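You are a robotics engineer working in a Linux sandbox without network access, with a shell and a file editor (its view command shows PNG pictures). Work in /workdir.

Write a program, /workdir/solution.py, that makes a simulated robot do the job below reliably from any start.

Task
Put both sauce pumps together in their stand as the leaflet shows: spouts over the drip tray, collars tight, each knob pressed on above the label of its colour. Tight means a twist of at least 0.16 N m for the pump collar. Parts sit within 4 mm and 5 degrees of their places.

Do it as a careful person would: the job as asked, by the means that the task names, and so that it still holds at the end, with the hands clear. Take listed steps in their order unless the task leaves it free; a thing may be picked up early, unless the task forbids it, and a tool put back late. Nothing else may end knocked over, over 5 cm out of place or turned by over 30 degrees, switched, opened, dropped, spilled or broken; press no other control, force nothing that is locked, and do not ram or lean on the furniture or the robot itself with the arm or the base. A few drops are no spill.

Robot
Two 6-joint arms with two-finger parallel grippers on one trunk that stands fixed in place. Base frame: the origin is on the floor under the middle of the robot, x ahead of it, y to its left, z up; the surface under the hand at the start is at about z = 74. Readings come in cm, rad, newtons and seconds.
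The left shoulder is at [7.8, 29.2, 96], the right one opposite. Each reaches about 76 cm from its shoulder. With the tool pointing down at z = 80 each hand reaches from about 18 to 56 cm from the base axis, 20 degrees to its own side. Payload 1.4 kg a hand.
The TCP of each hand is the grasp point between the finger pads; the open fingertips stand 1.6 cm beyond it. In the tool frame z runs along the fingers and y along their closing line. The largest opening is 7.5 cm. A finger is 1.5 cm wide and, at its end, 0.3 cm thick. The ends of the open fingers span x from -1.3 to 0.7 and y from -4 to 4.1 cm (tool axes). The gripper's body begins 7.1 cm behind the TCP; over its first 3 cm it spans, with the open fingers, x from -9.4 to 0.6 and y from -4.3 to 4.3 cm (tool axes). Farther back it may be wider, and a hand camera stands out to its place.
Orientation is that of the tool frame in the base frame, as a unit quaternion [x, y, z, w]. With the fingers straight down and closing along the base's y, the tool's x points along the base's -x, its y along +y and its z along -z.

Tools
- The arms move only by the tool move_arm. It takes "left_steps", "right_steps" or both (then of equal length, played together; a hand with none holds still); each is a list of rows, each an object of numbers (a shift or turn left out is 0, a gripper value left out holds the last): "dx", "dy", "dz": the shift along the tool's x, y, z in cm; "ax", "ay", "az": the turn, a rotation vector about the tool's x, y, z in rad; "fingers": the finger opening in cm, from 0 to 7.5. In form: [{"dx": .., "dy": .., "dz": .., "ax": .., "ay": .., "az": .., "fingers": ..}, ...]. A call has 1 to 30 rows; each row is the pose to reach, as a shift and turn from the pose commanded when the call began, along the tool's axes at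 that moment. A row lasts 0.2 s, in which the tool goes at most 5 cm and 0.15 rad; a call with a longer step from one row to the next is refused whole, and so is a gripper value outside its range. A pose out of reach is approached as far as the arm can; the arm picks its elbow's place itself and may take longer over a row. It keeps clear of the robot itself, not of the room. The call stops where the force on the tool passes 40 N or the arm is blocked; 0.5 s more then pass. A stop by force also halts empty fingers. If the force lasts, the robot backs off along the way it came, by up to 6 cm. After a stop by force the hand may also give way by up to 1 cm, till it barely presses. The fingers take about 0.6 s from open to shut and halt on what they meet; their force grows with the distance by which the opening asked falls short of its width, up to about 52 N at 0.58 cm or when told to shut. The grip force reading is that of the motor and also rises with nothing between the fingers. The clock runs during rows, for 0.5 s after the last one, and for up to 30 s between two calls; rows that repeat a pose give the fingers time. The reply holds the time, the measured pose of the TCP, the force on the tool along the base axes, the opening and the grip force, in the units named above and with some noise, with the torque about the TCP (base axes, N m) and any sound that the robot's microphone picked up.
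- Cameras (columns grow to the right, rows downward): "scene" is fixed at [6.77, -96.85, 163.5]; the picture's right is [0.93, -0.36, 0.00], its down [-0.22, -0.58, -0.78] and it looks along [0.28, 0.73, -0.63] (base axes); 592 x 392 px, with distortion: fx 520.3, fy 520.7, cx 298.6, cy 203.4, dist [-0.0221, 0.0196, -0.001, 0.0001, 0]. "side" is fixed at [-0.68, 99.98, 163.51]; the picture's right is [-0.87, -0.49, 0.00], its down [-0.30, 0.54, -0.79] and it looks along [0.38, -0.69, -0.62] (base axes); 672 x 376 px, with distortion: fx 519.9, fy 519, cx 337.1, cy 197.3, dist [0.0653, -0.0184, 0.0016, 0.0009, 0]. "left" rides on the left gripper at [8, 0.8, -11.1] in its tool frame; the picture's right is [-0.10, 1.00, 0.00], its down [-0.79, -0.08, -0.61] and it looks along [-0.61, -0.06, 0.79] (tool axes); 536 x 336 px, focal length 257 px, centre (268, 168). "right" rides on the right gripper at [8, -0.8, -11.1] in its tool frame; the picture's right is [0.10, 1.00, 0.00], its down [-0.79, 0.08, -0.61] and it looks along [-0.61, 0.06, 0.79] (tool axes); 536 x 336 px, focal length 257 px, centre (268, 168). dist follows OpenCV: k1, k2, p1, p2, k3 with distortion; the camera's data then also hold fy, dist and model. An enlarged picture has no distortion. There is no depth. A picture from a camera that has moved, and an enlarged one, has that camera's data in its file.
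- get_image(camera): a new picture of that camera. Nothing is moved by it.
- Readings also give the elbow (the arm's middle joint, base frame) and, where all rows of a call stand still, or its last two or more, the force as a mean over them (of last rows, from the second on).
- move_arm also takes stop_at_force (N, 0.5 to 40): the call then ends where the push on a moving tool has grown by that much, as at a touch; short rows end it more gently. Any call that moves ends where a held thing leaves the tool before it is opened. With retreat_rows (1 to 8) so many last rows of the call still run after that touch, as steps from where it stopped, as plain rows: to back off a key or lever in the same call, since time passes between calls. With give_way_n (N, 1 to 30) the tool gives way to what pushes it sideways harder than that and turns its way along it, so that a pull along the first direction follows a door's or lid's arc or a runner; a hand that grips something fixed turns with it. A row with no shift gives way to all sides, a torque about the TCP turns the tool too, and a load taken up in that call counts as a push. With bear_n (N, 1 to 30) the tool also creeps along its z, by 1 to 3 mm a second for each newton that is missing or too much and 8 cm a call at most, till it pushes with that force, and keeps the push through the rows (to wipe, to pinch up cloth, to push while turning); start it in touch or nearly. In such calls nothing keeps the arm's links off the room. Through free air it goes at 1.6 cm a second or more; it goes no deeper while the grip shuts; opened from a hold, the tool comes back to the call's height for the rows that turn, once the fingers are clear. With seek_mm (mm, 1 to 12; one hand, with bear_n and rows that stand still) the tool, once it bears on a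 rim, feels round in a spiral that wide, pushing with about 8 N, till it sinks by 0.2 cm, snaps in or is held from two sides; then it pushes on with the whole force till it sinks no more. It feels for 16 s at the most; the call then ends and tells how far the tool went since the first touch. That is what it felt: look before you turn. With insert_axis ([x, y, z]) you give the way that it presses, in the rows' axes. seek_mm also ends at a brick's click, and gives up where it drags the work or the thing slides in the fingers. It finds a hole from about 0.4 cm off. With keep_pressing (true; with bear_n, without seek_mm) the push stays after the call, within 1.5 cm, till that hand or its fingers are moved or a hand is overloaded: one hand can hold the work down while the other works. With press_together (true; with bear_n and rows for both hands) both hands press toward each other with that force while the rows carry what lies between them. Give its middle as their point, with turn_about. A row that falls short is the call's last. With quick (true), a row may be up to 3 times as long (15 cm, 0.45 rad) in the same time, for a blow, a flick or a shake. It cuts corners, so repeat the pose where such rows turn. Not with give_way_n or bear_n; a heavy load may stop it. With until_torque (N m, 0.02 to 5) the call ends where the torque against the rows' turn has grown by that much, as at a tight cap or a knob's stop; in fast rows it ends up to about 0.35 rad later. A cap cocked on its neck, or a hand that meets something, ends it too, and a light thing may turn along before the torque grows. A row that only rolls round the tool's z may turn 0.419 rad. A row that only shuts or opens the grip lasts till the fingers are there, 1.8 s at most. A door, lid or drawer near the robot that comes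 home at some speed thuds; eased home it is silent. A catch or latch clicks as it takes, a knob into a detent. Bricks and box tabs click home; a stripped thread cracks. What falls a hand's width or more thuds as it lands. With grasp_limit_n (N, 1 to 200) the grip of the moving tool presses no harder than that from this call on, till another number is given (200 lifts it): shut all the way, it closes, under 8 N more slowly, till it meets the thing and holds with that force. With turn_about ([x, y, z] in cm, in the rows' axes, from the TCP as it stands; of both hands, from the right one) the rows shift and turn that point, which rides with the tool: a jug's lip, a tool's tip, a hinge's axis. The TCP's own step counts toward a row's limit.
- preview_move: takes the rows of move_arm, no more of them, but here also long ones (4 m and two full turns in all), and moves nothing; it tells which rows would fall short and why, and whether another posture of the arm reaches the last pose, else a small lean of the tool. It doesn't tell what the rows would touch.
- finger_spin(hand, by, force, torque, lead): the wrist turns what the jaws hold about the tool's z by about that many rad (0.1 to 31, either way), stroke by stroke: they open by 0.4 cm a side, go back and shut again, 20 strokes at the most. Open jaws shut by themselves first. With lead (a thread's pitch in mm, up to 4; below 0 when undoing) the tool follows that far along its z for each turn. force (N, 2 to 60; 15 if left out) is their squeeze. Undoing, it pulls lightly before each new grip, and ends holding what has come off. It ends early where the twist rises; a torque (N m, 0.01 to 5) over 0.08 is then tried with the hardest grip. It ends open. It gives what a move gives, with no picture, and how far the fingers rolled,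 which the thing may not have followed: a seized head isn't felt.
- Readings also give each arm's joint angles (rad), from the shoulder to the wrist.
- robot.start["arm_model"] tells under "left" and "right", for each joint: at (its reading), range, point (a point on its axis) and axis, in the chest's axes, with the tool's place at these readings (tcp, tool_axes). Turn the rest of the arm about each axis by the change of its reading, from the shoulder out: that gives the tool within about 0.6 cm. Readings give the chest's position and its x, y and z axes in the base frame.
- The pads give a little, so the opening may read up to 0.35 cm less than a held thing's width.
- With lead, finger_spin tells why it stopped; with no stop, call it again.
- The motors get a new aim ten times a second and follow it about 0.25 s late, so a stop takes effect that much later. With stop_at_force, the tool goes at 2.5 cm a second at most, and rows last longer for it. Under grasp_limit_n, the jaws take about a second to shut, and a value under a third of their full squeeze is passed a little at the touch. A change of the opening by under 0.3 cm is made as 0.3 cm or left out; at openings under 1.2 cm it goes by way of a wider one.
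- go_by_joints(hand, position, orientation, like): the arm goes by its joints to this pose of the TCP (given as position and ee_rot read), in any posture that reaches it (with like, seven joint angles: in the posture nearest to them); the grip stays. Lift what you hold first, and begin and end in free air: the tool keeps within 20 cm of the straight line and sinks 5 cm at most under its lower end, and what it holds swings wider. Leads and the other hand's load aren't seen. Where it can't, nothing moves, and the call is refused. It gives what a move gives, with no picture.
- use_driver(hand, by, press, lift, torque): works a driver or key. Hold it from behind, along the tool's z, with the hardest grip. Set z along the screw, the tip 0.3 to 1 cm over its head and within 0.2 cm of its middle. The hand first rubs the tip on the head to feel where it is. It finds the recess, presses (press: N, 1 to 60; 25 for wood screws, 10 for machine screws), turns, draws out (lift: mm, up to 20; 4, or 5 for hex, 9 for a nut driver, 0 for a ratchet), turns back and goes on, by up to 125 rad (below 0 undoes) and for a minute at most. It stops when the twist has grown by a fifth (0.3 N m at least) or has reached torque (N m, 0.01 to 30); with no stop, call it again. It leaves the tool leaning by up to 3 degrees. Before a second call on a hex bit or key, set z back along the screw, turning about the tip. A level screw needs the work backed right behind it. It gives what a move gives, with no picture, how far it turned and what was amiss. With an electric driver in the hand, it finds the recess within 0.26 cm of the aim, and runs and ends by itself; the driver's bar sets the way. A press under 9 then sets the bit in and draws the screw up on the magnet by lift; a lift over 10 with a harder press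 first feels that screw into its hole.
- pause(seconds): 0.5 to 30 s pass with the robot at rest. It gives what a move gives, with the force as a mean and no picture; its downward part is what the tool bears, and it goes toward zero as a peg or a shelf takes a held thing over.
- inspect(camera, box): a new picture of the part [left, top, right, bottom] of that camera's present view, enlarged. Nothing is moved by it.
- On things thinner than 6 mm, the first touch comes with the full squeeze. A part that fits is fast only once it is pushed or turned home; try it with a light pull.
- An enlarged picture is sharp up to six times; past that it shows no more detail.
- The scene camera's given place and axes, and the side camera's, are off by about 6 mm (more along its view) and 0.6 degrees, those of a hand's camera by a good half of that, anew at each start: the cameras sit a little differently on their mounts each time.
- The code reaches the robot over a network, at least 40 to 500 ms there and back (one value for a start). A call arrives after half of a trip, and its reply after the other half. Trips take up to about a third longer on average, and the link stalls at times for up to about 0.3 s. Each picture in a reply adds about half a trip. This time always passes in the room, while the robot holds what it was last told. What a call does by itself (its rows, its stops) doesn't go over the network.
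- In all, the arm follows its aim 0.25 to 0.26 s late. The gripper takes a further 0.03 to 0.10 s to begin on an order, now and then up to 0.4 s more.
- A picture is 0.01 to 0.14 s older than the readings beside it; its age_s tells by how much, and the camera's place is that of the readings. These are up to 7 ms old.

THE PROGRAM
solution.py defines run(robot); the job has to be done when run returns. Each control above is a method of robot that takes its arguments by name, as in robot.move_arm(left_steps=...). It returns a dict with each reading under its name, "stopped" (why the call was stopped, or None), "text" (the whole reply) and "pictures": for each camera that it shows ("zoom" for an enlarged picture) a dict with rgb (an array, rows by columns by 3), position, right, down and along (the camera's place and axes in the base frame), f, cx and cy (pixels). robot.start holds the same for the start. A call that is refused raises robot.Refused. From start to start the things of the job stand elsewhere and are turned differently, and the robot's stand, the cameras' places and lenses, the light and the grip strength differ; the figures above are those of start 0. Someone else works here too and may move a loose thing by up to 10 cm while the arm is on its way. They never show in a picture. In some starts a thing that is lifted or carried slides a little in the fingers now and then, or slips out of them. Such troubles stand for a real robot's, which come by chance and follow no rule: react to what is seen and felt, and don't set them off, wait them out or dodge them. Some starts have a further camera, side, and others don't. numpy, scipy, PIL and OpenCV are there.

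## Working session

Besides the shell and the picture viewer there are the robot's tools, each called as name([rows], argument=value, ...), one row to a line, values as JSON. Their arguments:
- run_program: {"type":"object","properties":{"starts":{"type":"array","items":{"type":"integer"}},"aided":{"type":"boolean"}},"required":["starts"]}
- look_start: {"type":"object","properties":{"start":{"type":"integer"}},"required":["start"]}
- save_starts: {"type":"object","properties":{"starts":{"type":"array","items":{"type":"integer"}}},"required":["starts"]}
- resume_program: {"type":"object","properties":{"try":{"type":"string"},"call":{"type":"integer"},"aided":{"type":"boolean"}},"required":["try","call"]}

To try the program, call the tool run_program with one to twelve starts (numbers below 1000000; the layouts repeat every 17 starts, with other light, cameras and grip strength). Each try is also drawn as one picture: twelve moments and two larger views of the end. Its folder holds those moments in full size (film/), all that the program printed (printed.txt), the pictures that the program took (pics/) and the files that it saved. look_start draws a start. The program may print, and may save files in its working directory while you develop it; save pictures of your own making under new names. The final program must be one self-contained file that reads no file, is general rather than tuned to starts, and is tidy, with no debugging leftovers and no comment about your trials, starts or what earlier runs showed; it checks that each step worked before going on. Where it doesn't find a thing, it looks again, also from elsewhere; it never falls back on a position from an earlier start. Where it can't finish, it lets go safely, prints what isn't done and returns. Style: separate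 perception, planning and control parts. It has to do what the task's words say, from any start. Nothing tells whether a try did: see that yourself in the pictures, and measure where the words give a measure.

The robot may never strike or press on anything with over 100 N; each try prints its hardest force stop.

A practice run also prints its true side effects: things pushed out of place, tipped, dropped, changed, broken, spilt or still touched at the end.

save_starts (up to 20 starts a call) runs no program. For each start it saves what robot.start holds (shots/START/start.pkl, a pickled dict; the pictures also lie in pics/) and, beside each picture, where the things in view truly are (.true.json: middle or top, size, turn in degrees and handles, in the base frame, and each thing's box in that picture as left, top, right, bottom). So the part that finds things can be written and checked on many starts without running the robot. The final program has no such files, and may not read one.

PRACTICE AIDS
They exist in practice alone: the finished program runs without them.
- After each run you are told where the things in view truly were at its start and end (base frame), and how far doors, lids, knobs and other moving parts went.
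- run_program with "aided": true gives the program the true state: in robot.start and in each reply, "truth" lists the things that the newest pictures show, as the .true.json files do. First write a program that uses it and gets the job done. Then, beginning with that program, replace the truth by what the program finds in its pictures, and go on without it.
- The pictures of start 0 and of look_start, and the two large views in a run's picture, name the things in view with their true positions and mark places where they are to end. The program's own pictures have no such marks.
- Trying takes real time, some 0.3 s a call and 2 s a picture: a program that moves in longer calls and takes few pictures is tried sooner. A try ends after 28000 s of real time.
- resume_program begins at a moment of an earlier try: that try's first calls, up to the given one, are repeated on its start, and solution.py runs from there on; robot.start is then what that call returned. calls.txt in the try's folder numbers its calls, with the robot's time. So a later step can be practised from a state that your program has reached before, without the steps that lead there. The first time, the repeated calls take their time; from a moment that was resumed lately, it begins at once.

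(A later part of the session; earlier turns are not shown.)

```bash
cd /workdir; cat src/f_world.py src/g_search.py
```

```text
from c_parts import *  # build:drop
from e_belief import *  # build:drop

# ---------------------------------------------------------------- perception: the world

HANDS = {"left": 1, "right": -1}
OPEN = 7.5


class Hand:
    """Where a hand truly is, from its readings and the arm's hidden errors.

    The errors are: the place of the base, and for each joint an offset, a sag under load, a gain and some play.
    """

    PLAY = np.array([0.001, 0.0013, 0.0013, 0.001, 0.001, 0.001])
    SIGMAS = np.concatenate([[0.9, 0.6, 0.2, 0.006, 0.01, 0.005], [0.008, 0.008, 0.008, 0.04, 0.035, 0.055],
                             [0, 0.0007, 0.0007, 0.01, 0.01, 0.01], [0.003] * 6, PLAY])

    def __init__(self, belief, name, start):
        self.belief, self.name, self.side = belief, name, HANDS[name]
        self.kinematics = Kinematics(start["arm_model"][name], start["chest position"], start["chest axes"])
        self.value, self.q, self.opening = np.zeros(30), None, OPEN
        belief.add(self, self.SIGMAS)
        self.read(start)

    def read(self, reply):
        q = np.array(reply[self.name + "_joint angles"], float)[Kinematics.MOVING]
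        if self.q is not None:
            kept = np.concatenate([np.ones(24), np.exp(-np.abs(q - self.q) / 0.03)])
            self.value = self.value * kept
            self.belief.redefine(self, self.belief.spread_over(self, np.diag(kept)), self.SIGMAS * np.sqrt(1.00001 - kept ** 2))
        self.q, self.opening, self.known = q, float(reply[self.name + "_opening"]), None
        self.nominal = self.kinematics.forward(q)
        self.rounding = pose(self.nominal[:3, :3].T @ (reply[self.name + "_position"] - self.nominal[:3, 3]))
        self.terms = self.error_terms(q)

    def error_terms(self, q):
        return np.array([np.ones(6), self.kinematics.load(q), q - self.kinematics.at, np.ones(6)])

    def base(self):
        at = pose(self.kinematics.base)
        return nudged(at, self.value[:6]) @ inverse(at)

    def true_joints(self, q, terms):
        return q + (self.value[6:].reshape(4, 6) * terms).sum(0)

    def pose_at(self, q):
        return self.base() @ self.kinematics.forward(self.true_joints(q, self.error_terms(q)))

    def joints_for(self, T):
        """The readings at which the hand truly has this pose; None if it is too far."""
        true = self.kinematics.inverse(inverse(self.base()) @ T)
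        return None if true is None else 2 * true - self.true_joints(true, self.error_terms(true))

    def solved(self):
        if self.known is None or not np.array_equal(self.known[0], self.value):
            q, base = self.true_joints(self.q, self.terms), self.base()
            points, axes, T = self.kinematics.joints_in_space(q)
            points, axes = apply(base, points), axes @ base[:3, :3].T
            self.known = self.value.copy(), base @ T @ self.rounding, np.vstack([np.cross(points, axes).T, axes.T]), points
        return self.known[1:]

    @property
    def T(self):
        return self.solved()[0]

    @property
    def shape(self):
        return hand_shape(round(self.opening, 1), self.side, 0.12)

    def nudge(self, change):
        self.value = self.value + change

    def twist(self):
        joints = self.solved()[1]
        return self.belief.spread_over(self, np.hstack([twist_about(self.kinematics.base)] + [joints * t for t in self.terms]))

    def links(self, q=None):
        """The arm, roughly, in the base frame: as it is, or as it would be at the readings q."""
        T, _, p = self.solved() if q is None else self.kinematics.joints_in_space(q)[::-1]
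        wrist, lens = apply(T, self.kinematics.wrist_in_tool), apply(T, LENS + [0.6, 0.8 * self.side, -1.6])
        return Body(Shape([rod(p[0], p[1] + UP, 5, ""), rod(p[1], p[2], 4.5, ""), rod(p[2] + 3 * UP, p[3], 5, ""),
                           rod(p[3], wrist, 4.2, ""), rod(wrist, 2.2 * p[4] - 1.2 * wrist, 3.6, ""),
                           rod(lens, lens + UP, 1.2, "")]), np.eye(4))


class Body:
    def __init__(self, shape, T):
        self.shape, self.T = shape, T


class Thing(Placed):
    def __init__(self, belief, kind, T, sigmas):
        super().__init__(belief, T, sigmas)
        self.kind, self.shape, self.colour = kind, SHAPES[kind], None

    def points(self):
        return apply(self.T, self.shape.surface(2.0))


class Camera(Placed):
    def __init__(self, belief, name, data, hand=None):
        picture = Picture(data)
        self.name, self.f, self.centre, self.size = name, picture.f, picture.centre, picture.size
        if hand is None:
            super().__init__(belief, picture.stated, [0.7] * 3 + [0.009] * 3)
        else:
            self.mount = inverse(hand.nominal @ hand.rounding) @ picture.stated
            super().__init__(belief, self.mount, [0.2] * 3 + [0.005] * 3, hand)
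            self.jolt(self.T, [0.15, 0.15, 0.5, 0, 0, 0])

    def frame(self, points=None, most=6.0):
        """The box of the picture that holds these points, or None if they are out of view."""
        if points is None:
            return [0.0, 0.0, *map(float, self.size)]
        local = apply(inverse(self.T), points)
        local = local[local[:, 2] > 2]
        pixels = self.centre + 0.5 + self.f * local[:, :2] / local[:, 2:]
        if np.all((pixels > 0) & (pixels < self.size), axis=1).sum() < 0.25 * len(points):
            return None
        low, high = np.maximum(pixels.min(0), 0), np.minimum(pixels.max(0), self.size)
        half = self.size / 2 * np.clip((1.1 * (high - low) / self.size).max(), 1 / most, 1)
        middle = np.clip((low + high) / 2, half, self.size - half)
        return [float(v) for v in np.clip(np.concatenate([middle - half, middle + half]), 0, np.tile(self.size, 2))]


class World:
    """All that is known of the scene, kept up to date by fitting it to pictures."""

    def __init__(self, robot):
        self.robot, self.belief = robot, Belief()
        self.hands = {name: Hand(self.belief, name, robot.start) for name in HANDS}
        self.cameras = {name: Camera(self.belief, name, data, self.hands.get(name))
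                        for name, data in robot.start["pictures"].items()}
        self.things, self.ground = [], None

    def read(self, reply):
        for hand in self.hands.values():
            hand.read(reply)

    def add(self, kind, T, sigmas):
        self.things.append(Thing(self.belief, kind, T, sigmas))
        return self.things[-1]

    def remove(self, thing, saved=None):
        """Forget a thing; with saved, go back to the belief from before it was added."""
        self.things.remove(thing)
        self.belief.drop(thing)
        if saved is not None:
            self.belief.restore(saved)

    def floor_at(self, point):
        """How high above the table a loose thing stands at this point."""
        inside = [section_distance(STAND_PLAN, apply(inverse(stand.T), point)[:2]) < 0 for stand in self.of_kind("stand")]
        return STAND_FLOOR if any(inside) else 0.0

    def of_kind(self, *kinds):
        return [thing for thing in self.things if thing.kind in kinds]

    def is_taken(self, shape, T, besides=None):
        """Whether a thing at T would be inside one that is known."""
        points = apply(T, shape.surface(1.5))
        near = [t for t in self.things if t is not besides and np.linalg.norm(t.position - T[:3, 3]) < 2 * (t.shape.radius + shape.radius)]
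        return any(t.shape is shape and np.linalg.norm(t.position - T[:3, 3]) < 2
                   or np.mean(t.shape.distance(apply(inverse(t.T), points)) < -0.05) > 0.12 for t in near)

    def blockers(self):
        return self.things + list(self.hands.values()) + [hand.links() for hand in self.hands.values()]

    def picture(self, camera, box):
        picture = Picture(self.robot.inspect(camera=camera.name, box=box)["pictures"]["zoom"])
        hand = camera.carrier
        if hand is not None:
            hand.rounding, hand.known = inverse(hand.nominal) @ picture.stated @ inverse(camera.mount), None
        return picture

    def fit(self, camera, picture, things, widest=200.0):
        """Fit the belief to a picture; returns how well each thing's edges were met."""
        alignment = Alignment(self.belief, picture, camera, things, self.blockers()).run(widest)
        good = alignment.score > 0.3 and alignment.surprise < 7
        self.note(camera, alignment, good)  # build:drop
        if not good:
            alignment.reject()
            return {thing: 0.0 for thing in alignment.support}
        alignment.accept()
        return alignment.support

    def note(self, camera, alignment, good):  # build:drop
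        pass  # build:drop

    def look(self, camera, points, things, widest=200.0):
        box = camera.frame(points)
        return {} if box is None else self.fit(camera, self.picture(camera, box), things, widest)

    def find_fingers(self, hand):
        """Fit the hand's camera to its own open fingers."""
        camera = self.cameras[hand.name]
        fingers = Rider(finger_edges(hand.opening), hand)
        picture = self.picture(camera, camera.frame(apply(hand.T, [(0, y, z) for y in (-6, 6) for z in (-3.5, 3.5)])))
        alignment = Alignment(self.belief, picture, camera, [fingers], []).run()
        self.note(camera, alignment, alignment.score > 0.6)  # build:drop
        if alignment.score > 0.6:
            alignment.accept()
        else:
            alignment.reject()
        return alignment.score > 0.6


class Rider:
    """A shape that is fixed to a hand."""

    def __init__(self, shape, hand):
        self.shape, self.hand, self.twist = shape, hand, hand.twist

    @property
    def T(self):
        return self.hand.T
from f_world import *  # build:drop

# ---------------------------------------------------------------- perception: finding things

STOCK = {"stand": 1, "rack": 1, "jar": 2, "tray": 1, "lid": 2, "knob": 2, "collar": 2, "barrel": 2, "plunger": 2}


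def chroma(rgb):
    logs = np.log(rgb + 8)
    return logs[..., ::2] - logs[..., 1:2]


def ring(radius, z, x=0.0, n=6):
    return [(x + radius * math.cos(a), radius * math.sin(a), z) for a in np.arange(n) * 2 * math.pi / n]


def lattice(xs, ys, z):
    return [(x, y, z) for x in xs for y in ys]


SPOTS = {
    "stand": {"light": lattice((0, -5, 5), (0, -5.3, 5.3, -9.5, 9.5), 5.5) + lattice((-11,), (-8, 0, 8), 1.1)},
    "rack": {"grey": lattice((0, -1.9, 1.9), (0, -5.5, 5.5, -10.4, 10.4), 3.3)},
    "jar": {"light": lattice((0, -5, 5), (0, -4, 4), 7.9) + lattice((-4.6, 4.6), (-3.6, 3.6), 2)},
    "tray": {"dark": lattice((0, -2, 2), (0, -4.4, 4.4, -8.8, 8.8), 1.5)},
    "lid": {"dark": lattice((0, -5, 5), (0, -4, 4), 1.05), "light": [(-5.5, 0, 5.0), (-7.5, 0, 5.15)]},
    "knob": {"vivid": [(0, 0, 3)] + ring(1.3, 2.6)},
    "collar": {"grey": [(0, 0, 1.5)] + ring(1.7, 2.6) + ring(1.7, 0.6)},
    "barrel": {"dark": [(0, 0, 10.1)], "light": ring(1.4, 10.1, n=8)},
    "plunger": {"light": [(0, 0, z) for z in (9, 5, 7, 11, 13)]},
}


class Pattern:
    """How a thing in one rest pose shows from anywhere above: some edges, and some spots of known tone."""

    def __init__(self, kind, rest=np.eye(4), period=None):
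        shape = SHAPES[kind]
        self.kind, self.rest = kind, rest
        points, tangents = (np.vstack(part) for part in zip(*shape.creases))
        eyes = apply(inverse(rest), ring(120, 200, n=5))
        shown = np.flatnonzero(sum(~shape.hides(eye, points) for eye in eyes) >= 4)
        shown = shown[::1 + len(shown) // (90 if shape.period else 40)]
        edges = [(points[k], tangents[k], 0) for k in shown]
        for solid in shape.solids if shape.period == 0 else ():
            for s in (np.arange(0.5, solid.z1 - solid.z0, 1.0) if "s" in solid.lines else ()):
                edges += [((0, 0, solid.z0 + s), UP, side * solid.low[4]) for side in (-1, 1)]
        points, tangents, self.offsets = (np.array(part, float) for part in zip(*edges))
        self.points, self.tangents = apply(rest, points), tangents @ rest[:3, :3].T
        self.spots = {tone: apply(rest, points) for tone, points in SPOTS[kind].items()}
        cloud = apply(rest, shape.surface(1.0))
        low, high = np.percentile(cloud[:, :2], 2, axis=0) - 1.3, np.percentile(cloud[:, :2], 98, axis=0) + 1.3
        around = section_ring(rect(low[0], high[0], low[1], high[1], 2.0), 0.2 * max(high - low))
        self.around = np.column_stack([around, np.full(len(around), 0.6 * cloud[:, 2].max())])[::1 + len(around) // 16]
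        period = shape.period if period is None else period
        extent = np.hypot(*self.points[:, :2].T).max()
        self.step = 0.6 if period else 0.35
        self.yaws = np.linspace(0, period, 1 + int(period * extent / 0.9), endpoint=False)


class Sight:
    """A picture from a known place, with the tone of each pixel."""

    def __init__(self, world, camera, picture):
        self.world, self.camera, self.picture = world, camera, picture
        self.arms = [Body(hand.shape, hand.T) for hand in world.hands.values()] + [hand.links() for hand in world.hands.values()]
        self.colour, light = chroma(picture.smooth), picture.smooth.mean(2)
        cells = np.array(lattice(np.arange(32, 72, 1.5), np.arange(-40, 41, 1.5), TABLE))
        u, v = self.pixels(cells[self.shown(cells, self.arms)]).T
        self.tones = None
        if len(u) > 40:
            samples = self.colour[v, u]
            crowd = (np.linalg.norm(samples[:, None] - samples[::5], axis=2) < 0.12).sum(1)
            usual = samples[np.argmax(crowd * np.minimum(np.linalg.norm(samples, axis=1), 0.35) ** 2)]
            ramp = lambda value, low, high: np.clip((value - low) / (high - low), 0, 1)
            table = ramp(np.linalg.norm(self.colour - usual, axis=2), *np.array([0.55, 0.35]) * max(np.linalg.norm(usual), 0.2))
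            light = light / np.average(light[v, u], weights=table[v, u] + 1e-6)
            vivid = ramp(np.linalg.norm(self.colour, axis=2), 0.45, 0.8)
            self.tones = {"table": table, "vivid": (1 - table) * vivid,
                          "grey": (1 - table) * ramp(light, 1.7, 1.3) * (1 - vivid),
                          "dark": (1 - 0.7 * table) * ramp(light, 1.15, 0.85) * (1 - vivid * (1 - table)),
                          "light": (1 - table) * ramp(light, 0.7, 1.2) * (1 - vivid)}
            solid = cv2.erode((table > 0.5).astype(np.uint8), np.ones((7, 7)))
            self.hull = cv2.dilate(cv2.fillConvexPoly(solid, cv2.convexHull(cv2.findNonZero(solid)), 1), np.ones((25, 25)))

    def pixels(self, points):
        pixels = np.rint(self.picture.pixels(apply(inverse(self.camera.T), points)))
        return np.clip(pixels, 0, self.picture.size - 1).astype(int)

    def shown(self, points, blockers):
        local = apply(inverse(self.camera.T), points)
        shown = self.picture.inside(self.picture.pixels(local)) & (local[:, 2] > 2)
        for body in blockers:
            into = inverse(body.T)
            shown[shown] = ~body.shape.hides(apply(into, self.camera.position), apply(into, points[shown]))
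        return shown

    def tone_at(self, tone, local):
        pixels = self.picture.pixels(local).astype(np.float32)
        return cv2.remap(self.tones[tone], pixels[..., 0], pixels[..., 1], cv2.INTER_NEAREST)

    def scores(self, pattern, places, yaw):
        """How well the pattern fits at each of the places, by its tones and then by its edges."""
        turn = self.camera.T[:3, :3].T @ rot((0, 0, yaw))
        origins = apply(inverse(self.camera.T), places).astype(np.float32)[:, None]
        tones = [self.tone_at(tone, origins + (spots @ turn.T).astype(np.float32)).mean(1) for tone, spots in pattern.spots.items()]
        tone = np.average(tones, axis=0, weights=[len(spots) for spots in pattern.spots.values()])
        bare = self.tone_at("table", origins + (pattern.around @ turn.T).astype(np.float32)).mean(1)
        scores, likely = np.zeros(len(places)), np.argsort(-tone - 0.6 * bare)[:max(150, 6000 // len(pattern.yaws))]
        likely = likely[tone[likely] > 0.4]
        local, t = origins[likely] + pattern.points @ turn.T, pattern.tangents @ turn.T
        along = t[:, :2] - local[..., :2] * t[:, 2:] / local[..., 2:]
        normals = unit(along[..., ::-1] * [-1, 1])
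        pixels = self.picture.pixels(local) + normals * (self.picture.f * pattern.offsets / local[..., 2])[..., None]
        if len(likely):
            spread = 2 if self.picture.f / np.median(local[..., 2]) < 11 else 4
            scores[likely] = self.picture.edge_score(pixels, normals, spread).mean(1) + 0.3 * tone[likely] + 0.15 * bare[likely]
        return scores

    def candidates(self, pattern, most, near=None):
        """The likeliest poses of a thing in this picture, with their scores."""
        places = np.stack(np.meshgrid(np.arange(18, 92, pattern.step), np.arange(-62, 62, pattern.step), [TABLE]), -1).reshape(-1, 3)
        if near is not None:
            places = places[np.linalg.norm(places[:, :2] - near[:2], axis=1) < near[2]]
        u, v = self.pixels(places).T
        places = places[self.hull[v, u] > 0]
        tone, spots = next(iter(pattern.spots.items()))
        middles = places + [0, 0, spots[0][2]]
        u, v = self.pixels(middles).T
        likely = cv2.dilate(self.tones[tone], np.ones((5, 5)))[v, u] > 0.4
        places = places[likely][self.shown(middles[likely], self.arms)][:30000]
        if not len(places):
            return []
        scores = np.array([self.scores(pattern, places, yaw) for yaw in pattern.yaws])
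        found = []
        for _ in range(6 * most):
            j, k = np.unravel_index(scores.argmax(), scores.shape)
            if len(found) == most or scores[j, k] < 0.4:
                break
            T = flat_pose(*places[k], pattern.yaws[j]) @ pattern.rest
            if not self.world.is_taken(SHAPES[pattern.kind], T):
                found.append((float(scores[j, k]), T))
            scores[:, np.linalg.norm(places - places[k], axis=1) < (3 if len(pattern.yaws) > 1 else 1.5)] = 0
        return found

    def colour_of(self, points, blockers):
        """The summed chroma of the vivid ones among these points."""
        u, v = self.pixels(points[self.shown(points, blockers)]).T
        return self.tones["vivid"][v, u] @ self.colour[v, u]


@functools.lru_cache(maxsize=None)
def upright_pattern(kind):
    return Pattern(kind, pose((0, 0, RACK_FLOOR if kind == "plunger" else 0)))


class Ground:
    """The table in cells: where it is bare, and how high unknown things on it may be."""

    CELL, CORNER, CELLS = 0.5, np.array([5.0, -80.0]), np.array([200, 320])
    LEVELS = np.array([0, 1.5, 3, 4.5, 6, 8, 11, 15, 20, 28])

    def __init__(self):
        index = np.indices(self.CELLS).reshape(2, -1).T
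        self.points = np.column_stack([self.CORNER + (index + 0.5) * self.CELL, np.full(len(index), TABLE)])
        self.ceiling, self.covered = np.full(len(index), self.LEVELS[-1]), []
        self.bare, self.heights = np.zeros(self.CELLS, bool), np.zeros(self.CELLS, np.float32)

    def carve(self, sight):
        """Where the table shows, the line of sight to it is free."""
        eye, table = sight.camera.position, cv2.erode(sight.tones["table"], np.ones((3, 3)))
        for level in self.LEVELS[:-1]:
            index = np.flatnonzero((self.ceiling > level) & (unit(eye - self.points - level * UP)[:, 2] > 0.42))
            index = index[sight.shown(self.points[index] + level * UP, [] if level else sight.arms)]
            u, v = sight.pixels(self.points[index] + level * UP).T
            self.ceiling[index[table[v, u] > 0.6]] = level
            if level == 0:
                self.covered.append((eye, index[sight.tones["table"][v, u] < 0.3]))

    def explain(self, things):
        """What covers the table and is none of these things is an obstacle."""
        grid = lambda flags: flags.reshape(self.CELLS).astype(np.uint8)
        kernel = lambda n: cv2.getStructuringElement(cv2.MORPH_ELLIPSE, (n, n))
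        bare = cv2.morphologyEx(grid(self.ceiling == 0), cv2.MORPH_OPEN, kernel(5))
        top = cv2.fillConvexPoly(bare.copy(), cv2.convexHull(cv2.findNonZero(bare)), 1).ravel() > 0
        strange = np.zeros(len(self.points), bool)
        for k, (eye, index) in enumerate(self.covered):
            index, hidden = index[top[index] & (self.ceiling[index] > 0)], np.zeros(len(self.points), bool)
            for thing in things:
                into = inverse(thing.T)
                hidden[index] |= thing.shape.hides(apply(into, eye), apply(into, self.points[index]))
            index = index[cv2.dilate(grid(hidden), kernel(7)).ravel()[index] == 0]
            self.covered[k], strange[index] = (eye, index), True
        strange = cv2.morphologyEx(grid(strange), cv2.MORPH_OPEN, kernel(5))
        self.heights = (strange * (TABLE + self.ceiling.reshape(self.CELLS))).astype(np.float32)
        self.bare = cv2.morphologyEx(grid(top) & (strange == 0), cv2.MORPH_OPEN, kernel(5)) > 0


class Finder:
    """Searches pictures for the things that the world still lacks, and reads the labels."""

    def __init__(self, world):
        self.world, self.labels = world, {1: np.zeros(2), -1: np.zeros(2)}
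        world.ground = Ground()

    def missing(self):
        return [kind for kind, count in STOCK.items() if len(self.world.of_kind(kind)) < count]

    def labels_read(self):
        return min(map(np.linalg.norm, self.labels.values())) > 8 and unit(self.labels[1]) @ unit(self.labels[-1]) < 0.85

    def sight(self, camera, points=None):
        box = camera.frame(points)
        if box is None:
            return None
        picture = self.world.picture(camera, box)
        if self.world.things:
            self.world.fit(camera, picture, self.world.things)
        sight = Sight(self.world, camera, picture)
        return sight if sight.tones else None

    def survey(self, camera, points=None):
        sight = self.sight(camera, points)
        if sight is None:
            return
        for kind in self.missing():
            for score, T in sight.candidates(upright_pattern(kind), STOCK[kind] + 1):
                if score > 0.64 and kind in self.missing():
                    self.confirm(sight, kind, T, score)
        self.read_labels(sight)
        self.world.ground.carve(sight)

    def confirm(self, sight, kind, T, score):
        """Try a candidate on an enlarged picture; returns the thing if it holds."""
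        world, camera, shape = self.world, sight.camera, SHAPES[kind]
        if world.is_taken(shape, T):
            return None
        saved = world.belief.save()
        thing = world.add(kind, shifted(T, world.floor_at(T[:3, 3]) * UP), [3, 3, 0.02, 0.002, 0.002, 0.08 * bool(shape.period)])
        rough, fine = world.fit(camera, sight.picture, [thing], 5.0).get(thing, 0), 0
        if rough > 0.5 and not world.is_taken(shape, thing.T, thing):
            fine = world.look(camera, thing.points(), [thing], 8.0).get(thing, 0)
        self.verdict(kind, thing, score, rough, fine)  # build:drop
        if fine > 0.6:
            thing.colour = unit(sight.colour_of(apply(thing.T, SPOTS[kind]["vivid"]), [])) if kind == "knob" else None
            return thing
        world.remove(thing, saved)
        return None

    def verdict(self, *what):  # build:drop
        pass  # build:drop

    def read_labels(self, sight):
        for stand in self.world.of_kind("stand"):
            for side in self.labels:
                heights = np.linspace(*LABEL_Z, 6)[1:-1]
                spots = [(STAND_FRONT - 0.1, side * BAY_Y + y, z) for y in np.linspace(-3.5, 3.5, 12) for z in heights]
                self.labels[side] += sight.colour_of(apply(stand.T, spots), self.world.things + sight.arms)
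```

```bash
cd /workdir; cat src/h_planning.py src/i_control.py
```

```text
from g_search import *  # build:drop

# ---------------------------------------------------------------- planning: room for the hand


class Relief:
    """The height of all that stands on the table, grown by several margins."""

    CELL, CORNER, CELLS = Ground.CELL / 2, Ground.CORNER, Ground.CELLS * 2
    MARGINS = (0.1, 0.3, 0.6, 1.0, 1.8)

    def __init__(self, world, without=(), extra=()):
        bodies = [t for t in world.things if t not in without and not in_hand(t)] + list(extra)
        height, self.table = (layer.repeat(2, 0).repeat(2, 1) for layer in (world.ground.heights, world.ground.bare))
        for body in bodies:
            points = apply(body.T, body.shape.surface(0.2 if body.shape.radius < 18 else 0.4))
            np.maximum.at(height, self.cells(points), points[:, 2])
        self.layers, self.costs = [], {}
        for margin in self.MARGINS:
            size = 2 * int(margin / self.CELL) + 1
            self.layers.append(cv2.dilate(height, cv2.getStructuringElement(cv2.MORPH_ELLIPSE, (size, size))))
        self.room = None

    def cells(self, points):
        return tuple(np.clip(((points[:, :2] - self.CORNER) / self.CELL).astype(int), 0, self.CELLS - 1).T)

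    def table_room(self):
        """For each cell, how far the bare table reaches round it."""
        if self.room is None:
            bare = (self.layers[1] < TABLE) & self.table
            self.room = self.CELL * cv2.distanceTransform(bare.astype(np.uint8), cv2.DIST_L2, 5)
        return self.room

    def headroom(self, points, level):
        """For each point, how high it is over whatever stands within that level's margin."""
        return points[:, 2] - self.layers[level][self.cells(points)]

    def clearance(self, points, may_skim):
        """The widest margin that the points keep; those marked may pass close over things."""
        cells, kept = self.cells(points), 0.0
        for margin, layer in zip(self.MARGINS, self.layers):
            if np.any(points[:, 2] - np.where(may_skim, 0.05, margin) < np.maximum(layer[cells], TABLE)):
                break
            kept = margin
        return kept


def in_hand(thing):
    while isinstance(thing, Thing):
        thing = thing.carrier
    return thing is not None


@functools.lru_cache(maxsize=64)
def hand_cloud(opening, side):
    """Points on the hand, densest at the fingertips."""
    shape = hand_shape(opening, side)
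    fine, coarse = shape.surface(0.3), shape.surface(0.9)
    return np.vstack([fine[fine[:, 2] > -1.5], coarse[coarse[:, 2] <= -1.5]])


def arm_spheres(hand, q):
    """Centres of spheres, 5 cm in radius, that cover the forearm, the wrist and the hand."""
    p, _, T = hand.kinematics.joints_in_space(q)
    s = np.linspace(0, 1, 6)[:, None]
    return np.vstack([p[2] + s * (p[3] - p[2]), p[4], apply(T, [(-4.4, 0, -17), (-4.4, 0, -10), (-3, 0, -4), (6, 0, -11)])])


BALL = 5 * unit([(x, y, -z) for x in (-1, 0, 1) for y in (-1, 0, 1) for z in (0.1, 1)])


def arm_cloud(hand, q):
    return (arm_spheres(hand, q)[:8, None] + BALL).reshape(-1, 3)


def ease(hand, T):
    """How comfortably the arm takes this pose: the least room, in rad, that a joint has left."""
    kinematics = hand.kinematics
    q = kinematics.inverse(T)
    if q is None:
        return -1.0
    return min(kinematics.margin(q), 0.5 * (q[2] - kinematics.stretched) - 0.1)


# ---------------------------------------------------------------- planning: grasps


class Hold:
    """A way to hold a kind of thing.

    The pads close on the vertical line through at, and the fingertips reach down to the height tips.
    headings are the directions, in the thing's frame, in which the hand may lean; None means any.
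    """

    def __init__(self, at, tips, width, opening, headings=None):
        self.at, self.tips, self.width, self.opening, self.headings = at, tips, width, opening, headings


PAD = np.array([-0.45, 0.0, 0.35])
HOLDS = {
    "tray": [Hold((x, 0), 0.6, 0.38, 2.0, (heading,)) for heading, x in ((0, -0.4), (math.pi, 0.4))],
    "jar": [Hold((0, y), 5.7, 0.3, 2.2, (0, math.pi)) for y in (-4.33, 4.33)],
    "lid": [Hold((NECK_X, 0), 1.35, 3.5, 5.2)],
    "barrel": [Hold((0, 0), 8.85, 3.38, 5.2)],
    "plunger": [Hold((0, 0), 11.0, 1.02, 3.0)],
    "collar": [Hold((0, 0), 0.55, 4.6, 6.2)],
    "knob": [Hold((0, 0), 1.2, 3.8, 5.6)],
}


class Grasp:
    """A hold with the hand's heading and pitch; tool is the hand's pose in the thing's frame."""

    def __init__(self, hold, heading, pitch):
        self.hold, self.heading, self.pitch = hold, heading, pitch
        R = tool_rotation(heading, pitch)
        position = np.append(hold.at, 0) - R @ PAD
        position[2] = hold.tips + 1.6 * math.cos(pitch) + 0.45 * math.sin(pitch)
        self.tool = pose(position, R)
        self.contact = self.tool @ pose(PAD)


@functools.lru_cache(maxsize=None)
def grasps_for(kind, pitch):
    """All grasps at this pitch in which the hand itself keeps off the thing."""
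    shape, found = SHAPES[kind], []
    for hold in HOLDS[kind]:
        for heading in hold.headings or np.radians(np.arange(0, 360, 10)):
            grasp = Grasp(hold, heading, pitch)
            if shape.period == 0 and found or all(
                    shape.distance(apply(grasp.tool, cloud[(cloud[:, 2] < depth)])).min() > room
                    for cloud, depth, room in ((hand_cloud(hold.opening, 1), 2, 0.15), (hand_cloud(hold.width, -1), -3.5, 0.05),
                                               (hand_cloud(hold.opening, -1), -6, 0.5))):
                found.append(grasp)
    return found


def grasp_cost(hand, relief, T, hold, rise):
    """What speaks against the hand being at T with this hold and going straight up from there; inf if it can't."""
    room = min(ease(hand, T), ease(hand, shifted(T, rise * UP)))
    if room < 0.04:
        return math.inf
    cloud = hand_cloud(hold.opening, hand.side)
    clearance = relief.clearance(apply(T, cloud), cloud[:, 2] > -0.5)
    if clearance == 0:
        return math.inf
    q = hand.kinematics.inverse(T)
    if relief.headroom(arm_cloud(hand, q), -1).min() < 0:
        return math.inf
    return 0.6 / clearance + 0.35 / min(room, 0.45) + 0.4 * abs(q[4] - math.pi / 2)


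PITCHES = [math.radians(p) for p in range(10, 72, 4)]


class Station:
    """A pose of a thing, with the cost of each grasp on it there."""

    def __init__(self, kind, T, relief, rise=6.0, socket=None):
        self.kind, self.T, self.relief, self.rise, self.socket, self.costs = kind, T, relief, rise, socket, {}

    def options(self, hand, pitch):
        if (hand, pitch) not in self.costs:
            self.costs[hand, pitch] = np.array([self.cost(hand, grasp) for grasp in grasps_for(self.kind, pitch)])
        return self.costs[hand, pitch]

    def cost(self, hand, grasp):
        T, known = self.T @ grasp.tool, self.relief.costs
        key = hand, grasp.hold, self.rise, np.rint(T * 97).astype(int).tobytes()
        if key not in known:
            known[key] = grasp_cost(hand, self.relief, T, grasp.hold, self.rise)
        return known[key]


# ---------------------------------------------------------------- planning: where things go, and by which route


class Socket:
    """A place for a thing: its point at the height tip meets the point mouth of the support, then sinks by depth."""

    def __init__(self, kind, support, mouth, depth=0.0, tip=0.0, yaw=0.0):
        self.kind, self.support, self.mouth, self.depth, self.tip, self.yaw = kind, support, mouth, depth, tip, yaw

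    def seat(self):
        frame = np.eye(4) if self.support is None else self.support.T
        return flat_pose(*(apply(frame, self.mouth) - (self.tip + self.depth) * UP), yaw_of(frame) + self.yaw)

    def station(self, relief):
        return Station(self.kind, self.seat(), relief, max(6.0, self.tip + self.depth + 3), self)

    def supports(self):
        chain, thing = [], self.support
        while thing is not None:
            chain.append(thing)
            thing = thing.carrier
        return chain


SUPPORTS = {"tray": "stand", "jar": "stand", "lid": "jar", "barrel": "lid", "plunger": "barrel", "collar": "plunger",
            "knob": "plunger"}


def sockets_for(kind, side, support):
    """The places, all equally good, that the leaflet gives a thing on this support."""
    if kind == "tray":
        return [Socket(kind, support, (LEDGE_X, 0, 1.16), 1.16 - STAND_FLOOR, yaw=yaw) for yaw in (0, math.pi)]
    if kind == "jar":
        return [Socket(kind, support, (0, side * BAY_Y, 5.58), 5.58 - STAND_FLOOR, yaw=yaw) for yaw in (0, math.pi)]
    if kind == "lid":
        return [Socket(kind, support, (0, 0, 7.98), 0.71, yaw=math.pi * (support.value[0, 0] < 0))]
    mouth, depth, tip = {"barrel": ((NECK_X, 0, NECK_TOP), 8.78, 0), "plunger": ((0, 0, 10.13), 9.53, 0),
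                         "collar": ((0, 0, 13.4), 3.3, 2.33), "knob": ((0, 0, 13.4), 1.1, 0)}[kind]
    return [Socket(kind, support, mouth, depth, tip)]


def table_spots(thing, relief, most=8):
    """Roomy places on the table where the thing can be set down, at several turns."""
    grid = np.array([(x, y, TABLE) for x in np.arange(33, 66, 1.5) for y in np.arange(-42, 43, 1.5)])
    room = relief.table_room()[relief.cells(grid)]
    at, period = HOLDS[thing.kind][0].at if thing.kind == "lid" else (0, 0), thing.shape.period
    yaws = np.arange(0, period - 0.01, math.radians(20 if period > 4 else 15)) if period else [0.0]
    cloud, spots = thing.shape.surface(1.0), []
    merit = np.minimum(room, thing.shape.radius + 6) - 0.08 * np.abs(grid[:, 0] - 47) - 99 * (room < 3.5)
    for _ in range(most):
        k = merit.argmax()
        if merit[k] < 0:
            break
        for T in (flat_pose(*grid[k], yaw) @ pose((-at[0], -at[1], 0)) for yaw in yaws):
            if relief.table_room()[relief.cells(apply(T, cloud))].min() > 1.2:
                spots.append(Socket(thing.kind, None, T[:3, 3], yaw=yaw_of(T)).station(relief))
        merit[np.linalg.norm(grid - grid[k], axis=1) < 9] = -99
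    return spots


class Transfer:
    """One hand takes a thing with the grasp pick and sets it into the socket with the grasp place."""

    def __init__(self, cost, hand=None, pick=None, place=None, socket=None):
        self.cost, self.hand, self.pick, self.place, self.socket = cost, hand, pick, place, socket


def best_transfer(hands, source, targets):
    best = Transfer(math.inf)
    for hand in hands:
        for pitch in PITCHES:
            grasps, picks = grasps_for(source.kind, pitch), source.options(hand, pitch)
            if not np.isfinite(picks).any():
                continue
            for target in targets:
                places = target.options(hand, pitch)
                if SHAPES[source.kind].period == 0:
                    i, j = picks.argmin(), places.argmin()
                else:
                    i = j = (picks + places).argmin()
                cost = picks[i] + places[j] + 4 * (pitch - 0.65) ** 2
                if cost < best.cost:
                    best = Transfer(cost, hand, grasps[i], grasps[j], target.socket)
    return best


def best_route(world, thing, sockets, without=()):
    """The cheapest chain of transfers that brings the thing to one of the sockets; empty if there is none."""
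    hands, relief = list(world.hands.values()), Relief(world, [thing, *without])
    source, targets = Station(thing.kind, thing.T, relief), [socket.station(relief) for socket in sockets]
    route = [best_transfer(hands, source, targets)]
    cost = route[0].cost
    if cost > 5.5:
        spots = table_spots(thing, relief)
        firsts = [best_transfer(hands, source, [spot]) for spot in spots]
        for spot, first in sorted(zip(spots, firsts), key=lambda pair: pair[1].cost):
            if first.cost + 2.5 < cost:
                last = best_transfer(hands, spot, targets)
                if first.cost + last.cost + 0.5 < cost:
                    route, cost = [first, last], first.cost + last.cost + 0.5
    return route if math.isfinite(cost) else []


def way_aside(world, thing):
    """The cheapest transfer to some free place on the table, or None."""
    relief = Relief(world)
    transfer = best_transfer(world.hands.values(), Station(thing.kind, thing.T, Relief(world, [thing])), table_spots(thing, relief))
    return transfer if math.isfinite(transfer.cost) else None


def stands_under(thing, socket):
    """Whether the thing is in the way of one that is let down into the socket."""
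    points, seated = thing.points(), apply(socket.seat(), SHAPES[socket.kind].surface(1.0))
    apart = points[:, None] - seated
    return bool(np.any((np.hypot(apart[..., 0], apart[..., 1]) < 1.3) & (apart[..., 2] > -0.5)))


def best_sweep(world, collar):
    """The hand, its pitch and the headings between which it can best turn the collar."""
    station, best = Station("collar", flat_pose(*collar.position), Relief(world, [collar]), 3), (-math.inf, None)
    for hand in world.hands.values():
        for pitch in PITCHES:
            costs = sorted((wrap(g.heading), c) for g, c in zip(grasps_for("collar", pitch), station.options(hand, pitch)))
            first = None
            for heading, cost in costs:
                first = None if cost > 5 else heading if first is None else first
                if first is not None and heading > first + 0.3:
                    low = max(first, heading - 1.6)
                    merit = heading - low - 0.5 * pitch - 0.1 * abs(heading + low)
                    best = max(best, (merit, (hand, pitch, heading, low)), key=lambda pair: pair[0])
    return best[1]


# ---------------------------------------------------------------- planning: paths


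def joint_line(a, b, step=0.05):
    return [a + s * (b - a) for s in np.linspace(0, 1, 2 + int(np.abs(b - a).max() / step))[1:]]


def straight_path(hand, start, end, step=1.0):
    """Joint readings that take the hand along a straight line, or None."""
    distance, angle = gap(start, end)
    path = [hand.joints_for(blend(start, end, s)) for s in np.linspace(0, 1, 2 + int(max(distance, 25 * angle) / step))[1:]]
    return None if any(hand.kinematics.margin(q) < 0.005 for q in path) else path


def plan_path(world, hand, goal, held=None):
    """Up, across and down to the goal, clear of everything; None if there is no such way."""
    relief = Relief(world)
    cloud = hand_shape(round(hand.opening), hand.side).surface(1.6)
    if held is not None:
        cloud = np.vstack([cloud, apply(held.value, held.shape.surface(1.2))])
    others = np.vstack([arm_spheres(other, other.q) for other in world.hands.values() if other is not hand])
    apart = lambda q: np.linalg.norm(arm_spheres(hand, q)[:, None] - others, axis=2).min()
    least = min(11.5, apart(hand.q) - 1)

    def free(q, level):
        points = np.vstack([apply(hand.pose_at(q), cloud), arm_cloud(hand, q)])
        return points[:, 2].min() > TABLE + 2 and relief.headroom(points, level).min() > 1.5 and apart(q) > least

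    def ladder(T, level):
        rungs = [[hand.joints_for(T)]]
        for height in range(2, 32, 2):
            q = hand.joints_for(shifted(T, height * UP))
            if hand.kinematics.margin(q) < 0.02:
                break
            rungs.append(rungs[-1] + [q])
        return [rung for rung in rungs if rung[-1] is not None and free(rung[-1], level)]

    if hand.kinematics.margin(hand.joints_for(goal)) < 0.005:
        return None
    for level in (4, 3, 2):
        ups, downs = ladder(hand.T, level), ladder(goal, level)
        pairs = [(ups[min(k, len(ups) - 1)], downs[min(k, len(downs) - 1)]) for k in (0, 1, 2, 4, 6, 9, 15)] if ups and downs else []
        for arch in (0, 0.25, 0.5, 0.8):
            for up, down in pairs:
                across = joint_line(up[-1], down[-1], 0.03)
                bow = arch * np.abs(np.sin(np.linspace(0, math.pi, len(across) + 1)[1:])) ** 0.7
                across = [q + b * np.array([0, -0.8, 0, 0.3, 0, 0]) for q, b in zip(across, bow)]
                if all(hand.kinematics.margin(q) > 0.004 and free(q, level) for q in across):
                    return up[1:] + across + down[-2::-1]
    return None
from h_planning import *  # build:drop

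# ---------------------------------------------------------------- control


class Trouble(Exception):
    """A step did not work as planned."""


class Arm:
    """Drives one soft arm so that its hand gets to true poses.

    The command is the wanted joint readings, plus a learnt bias against sag, plus the offset that makes the
    joints' springs give a wanted force. A small tremor keeps the joints from sticking.
    """

    STIFFNESS = np.array([80.0, 80.0, 80.0, 10.0, 10.0, 10.0])
    TREMOR = np.array([9, 21, -19, 21, 12, 12]) / 1000
    SLACK = np.array([1.2, 4.5, 1.5, 1.5, 1.2, 1.2]) / 1000

    def __init__(self, world, hand):
        self.world, self.hand, self.kinematics = world, hand, hand.kinematics
        self.command, self.bias, self.lead = hand.q.copy(), np.zeros(6), np.zeros(6)
        self.reply = world.robot.start

    def send(self, commands, fingers=None, **options):
        """Play these joint commands, a row each. Returns whether all rows ran."""
        for first in range(0, len(commands), 30):
            rows, start = [], inverse(self.kinematics.forward(self.command))
            for q in commands[first:first + 30]:
                step = start @ self.kinematics.forward(q)
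                rows.append(dict(zip(("dx", "dy", "dz", "ax", "ay", "az"), map(float, [*step[:3, 3], *rotvec(step)]))))
                if fingers is not None:
                    rows[-1]["fingers"] = float(fingers)
            try:
                self.reply = self.world.robot.move_arm(**{self.hand.name + "_steps": rows}, **options)
            except self.world.robot.Refused as refusal:
                raise Trouble(f"a move was refused ({refusal})") from refusal
            self.world.read(self.reply)
            self.command = self.hand.q.copy() if self.reply["stopped"] else q
            if self.reply["stopped"]:
                return False
        return True

    def paced(self, path, speed):
        """Commands along a joint path at up to speed (cm a row), easing in and out."""
        path = np.vstack([self.command, path])
        poses = [self.kinematics.forward(q) for q in path]
        lengths = np.array([max(d, 30 * a, 1e-6) for d, a in map(gap, poses, poses[1:])])
        along = np.concatenate([[0], np.cumsum(lengths)])
        s = np.linspace(0, 1, 2 + int(1.25 * along[-1] / speed))[1:]
        s = s - 0.25 * np.sin(2 * math.pi * s) / (2 * math.pi)
        return np.column_stack([np.interp(s * along[-1], along, column) for column in path.T])

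    def offset_for(self, q, wrench, at):
        """The command offset with which the hand exerts wrench (N, N m) at the point at."""
        points, axes, _ = self.kinematics.joints_in_space(q)
        return (np.cross(axes, at - points) @ wrench[:3] / 100 + axes @ wrench[3:]) / self.STIFFNESS

    def shiver(self, commands, strength=1.0):
        """The commands with the tremor laid over them; it dies away at the last one."""
        sizes = np.concatenate([[0.5], np.full(len(commands) - 1, 0.9), np.linspace(1, 0.3, 7), [0]])
        commands = np.vstack([commands] + [commands[-1]] * 8)
        return commands + (sizes * (-1.0) ** np.arange(len(sizes))[::-1])[:, None] * strength * self.TREMOR

    def error(self, goal, point):
        """How far a point (tool frame) is from where goal would have it, and the turn that is missing."""
        T = self.hand.T
        return apply(goal, point) - apply(T, point), rotvec(goal[:3, :3] @ T[:3, :3].T)

    def joints_for(self, goal):
        q = self.hand.joints_for(goal)
        if self.kinematics.margin(q) < 0:
            raise Trouble("a pose is out of reach")
        return q

    def travel(self, goal, held=None, fingers=None):
        path = plan_path(self.world, self.hand, goal, held)
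        if path is None:
            raise Trouble("there is no free way for the hand")
        self.lean_towards(path[-1] - path[max(-4, -len(path))])
        if not self.send(self.paced(np.array(path) + self.bias, 2.5 if held else 3.5), fingers):
            raise Trouble("the arm met something on its way")

    def lean_towards(self, change):
        self.lead = np.where(np.abs(change) > 0.0016, self.SLACK * np.sign(change), self.lead)

    def glide(self, goal, speed=0.5, fingers=None, tremor=1.0, wrench=None, at=None):
        """Go straight to the goal, slowly; with a wrench, exert it there on the point at."""
        path = straight_path(self.hand, self.hand.T, goal)
        if path is None:
            raise Trouble("a pose is out of reach")
        self.lean_towards(path[-1] - self.hand.q)
        offset = 0 if wrench is None else self.offset_for(path[-1], np.array(wrench, float), at)
        commands = self.paced(np.array(path) + self.bias + self.lead + offset, speed)
        return self.send(self.shiver(commands, tremor) if np.any(tremor) else commands, fingers)

    def bear(self, goal, newtons, at):
        return self.glide(goal, 0.3, wrench=(0, 0, -newtons, 0, 0, 0), at=at)

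    def follow(self, poses):
        """Go briskly through these poses."""
        self.send(self.paced(np.array([self.joints_for(T) for T in poses]) + self.bias, 3.0))

    def sweep(self, poses, newtons, at):
        """Go through these poses, a row each, while bearing down on the point at."""
        path = np.array([self.joints_for(T) for T in poses])
        lead = self.SLACK * np.tanh(np.gradient(path, axis=0) / 0.003)
        offsets = [self.offset_for(q, np.array([0, 0, -newtons, 0, 0, 0]), at) for q in path]
        self.lead = lead[-1]
        return self.send(self.shiver(path + self.bias + lead + offsets))

    def push(self, at, newtons):
        """Press down on the point at and ease off again; returns whether something was heard to snap."""
        rest = self.hand.q + self.bias
        offset = self.offset_for(self.hand.q, np.array([0, 0, -newtons, 0, 0, 0]), at)
        share = np.concatenate([np.linspace(0.15, 1, 12), np.ones(4), np.linspace(1, 0, 9)])
        self.send(rest + share[:, None] * offset + 0.5 * (share > 0)[:, None] * np.outer((-1.0) ** np.arange(len(share)), self.TREMOR))
        return any(sound in str(self.reply.get("heard")) for sound in ("snap", "click"))

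    def wrench(self, at):
        """The force and torque that the joints' springs exert on the point at."""
        springs = np.array([self.offset_for(self.hand.q, axis, at) for axis in np.eye(6)]).T
        usual, friction = np.diag(np.square([4, 4, 5, 0.15, 0.15, 1.0])), np.diag(np.square([2, 4, 3, 3, 2, 2]) / 1e6)
        stretch = self.command - self.bias - self.lead - self.hand.q
        return usual @ springs.T @ np.linalg.solve(springs @ usual @ springs.T + friction, stretch)

    def withdraw(self):
        """Stop pushing, open the fingers a little and lift them off whatever they are at."""
        hand = self.hand
        if hand.T[2, 3] < TABLE + 19:
            self.send(self.paced([hand.q + self.bias], 1.0))
            self.set_fingers(min(OPEN, hand.opening + 1.5))
            path = straight_path(hand, hand.T, shifted(hand.T, 5 * UP))
            if path is not None:
                self.send(self.paced(np.array(path) + self.bias, 1.0))

    def learn(self, goal, gain=0.5):
        self.bias += gain * np.clip(self.joints_for(goal) - self.hand.q, -0.015, 0.015)

    def settle(self, goal, point=(0, 0, 0), within=0.08, rounds=6):
        """Move on in free air until the point (tool frame) is near its place. Returns what is left."""
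        for k in range(rounds + 1):
            shift, turn = self.error(goal, point)
            miss = max(np.linalg.norm(shift * [1, 1, 0.4]), 5 * np.linalg.norm(turn))
            self.trace(k, shift, turn, miss)  # build:drop
            if miss < within or k == rounds:
                return miss
            off = np.abs(self.joints_for(goal) - self.hand.q) / self.TREMOR
            self.glide(goal, tremor=np.clip(off / 0.12, 0.3, 1) if k else 1.0)
            self.learn(goal)

    def trace(self, *what):  # build:drop
        pass  # build:drop

    def set_fingers(self, opening, limit=200.0):
        self.send([self.command] * 3, opening, grasp_limit_n=limit)
```

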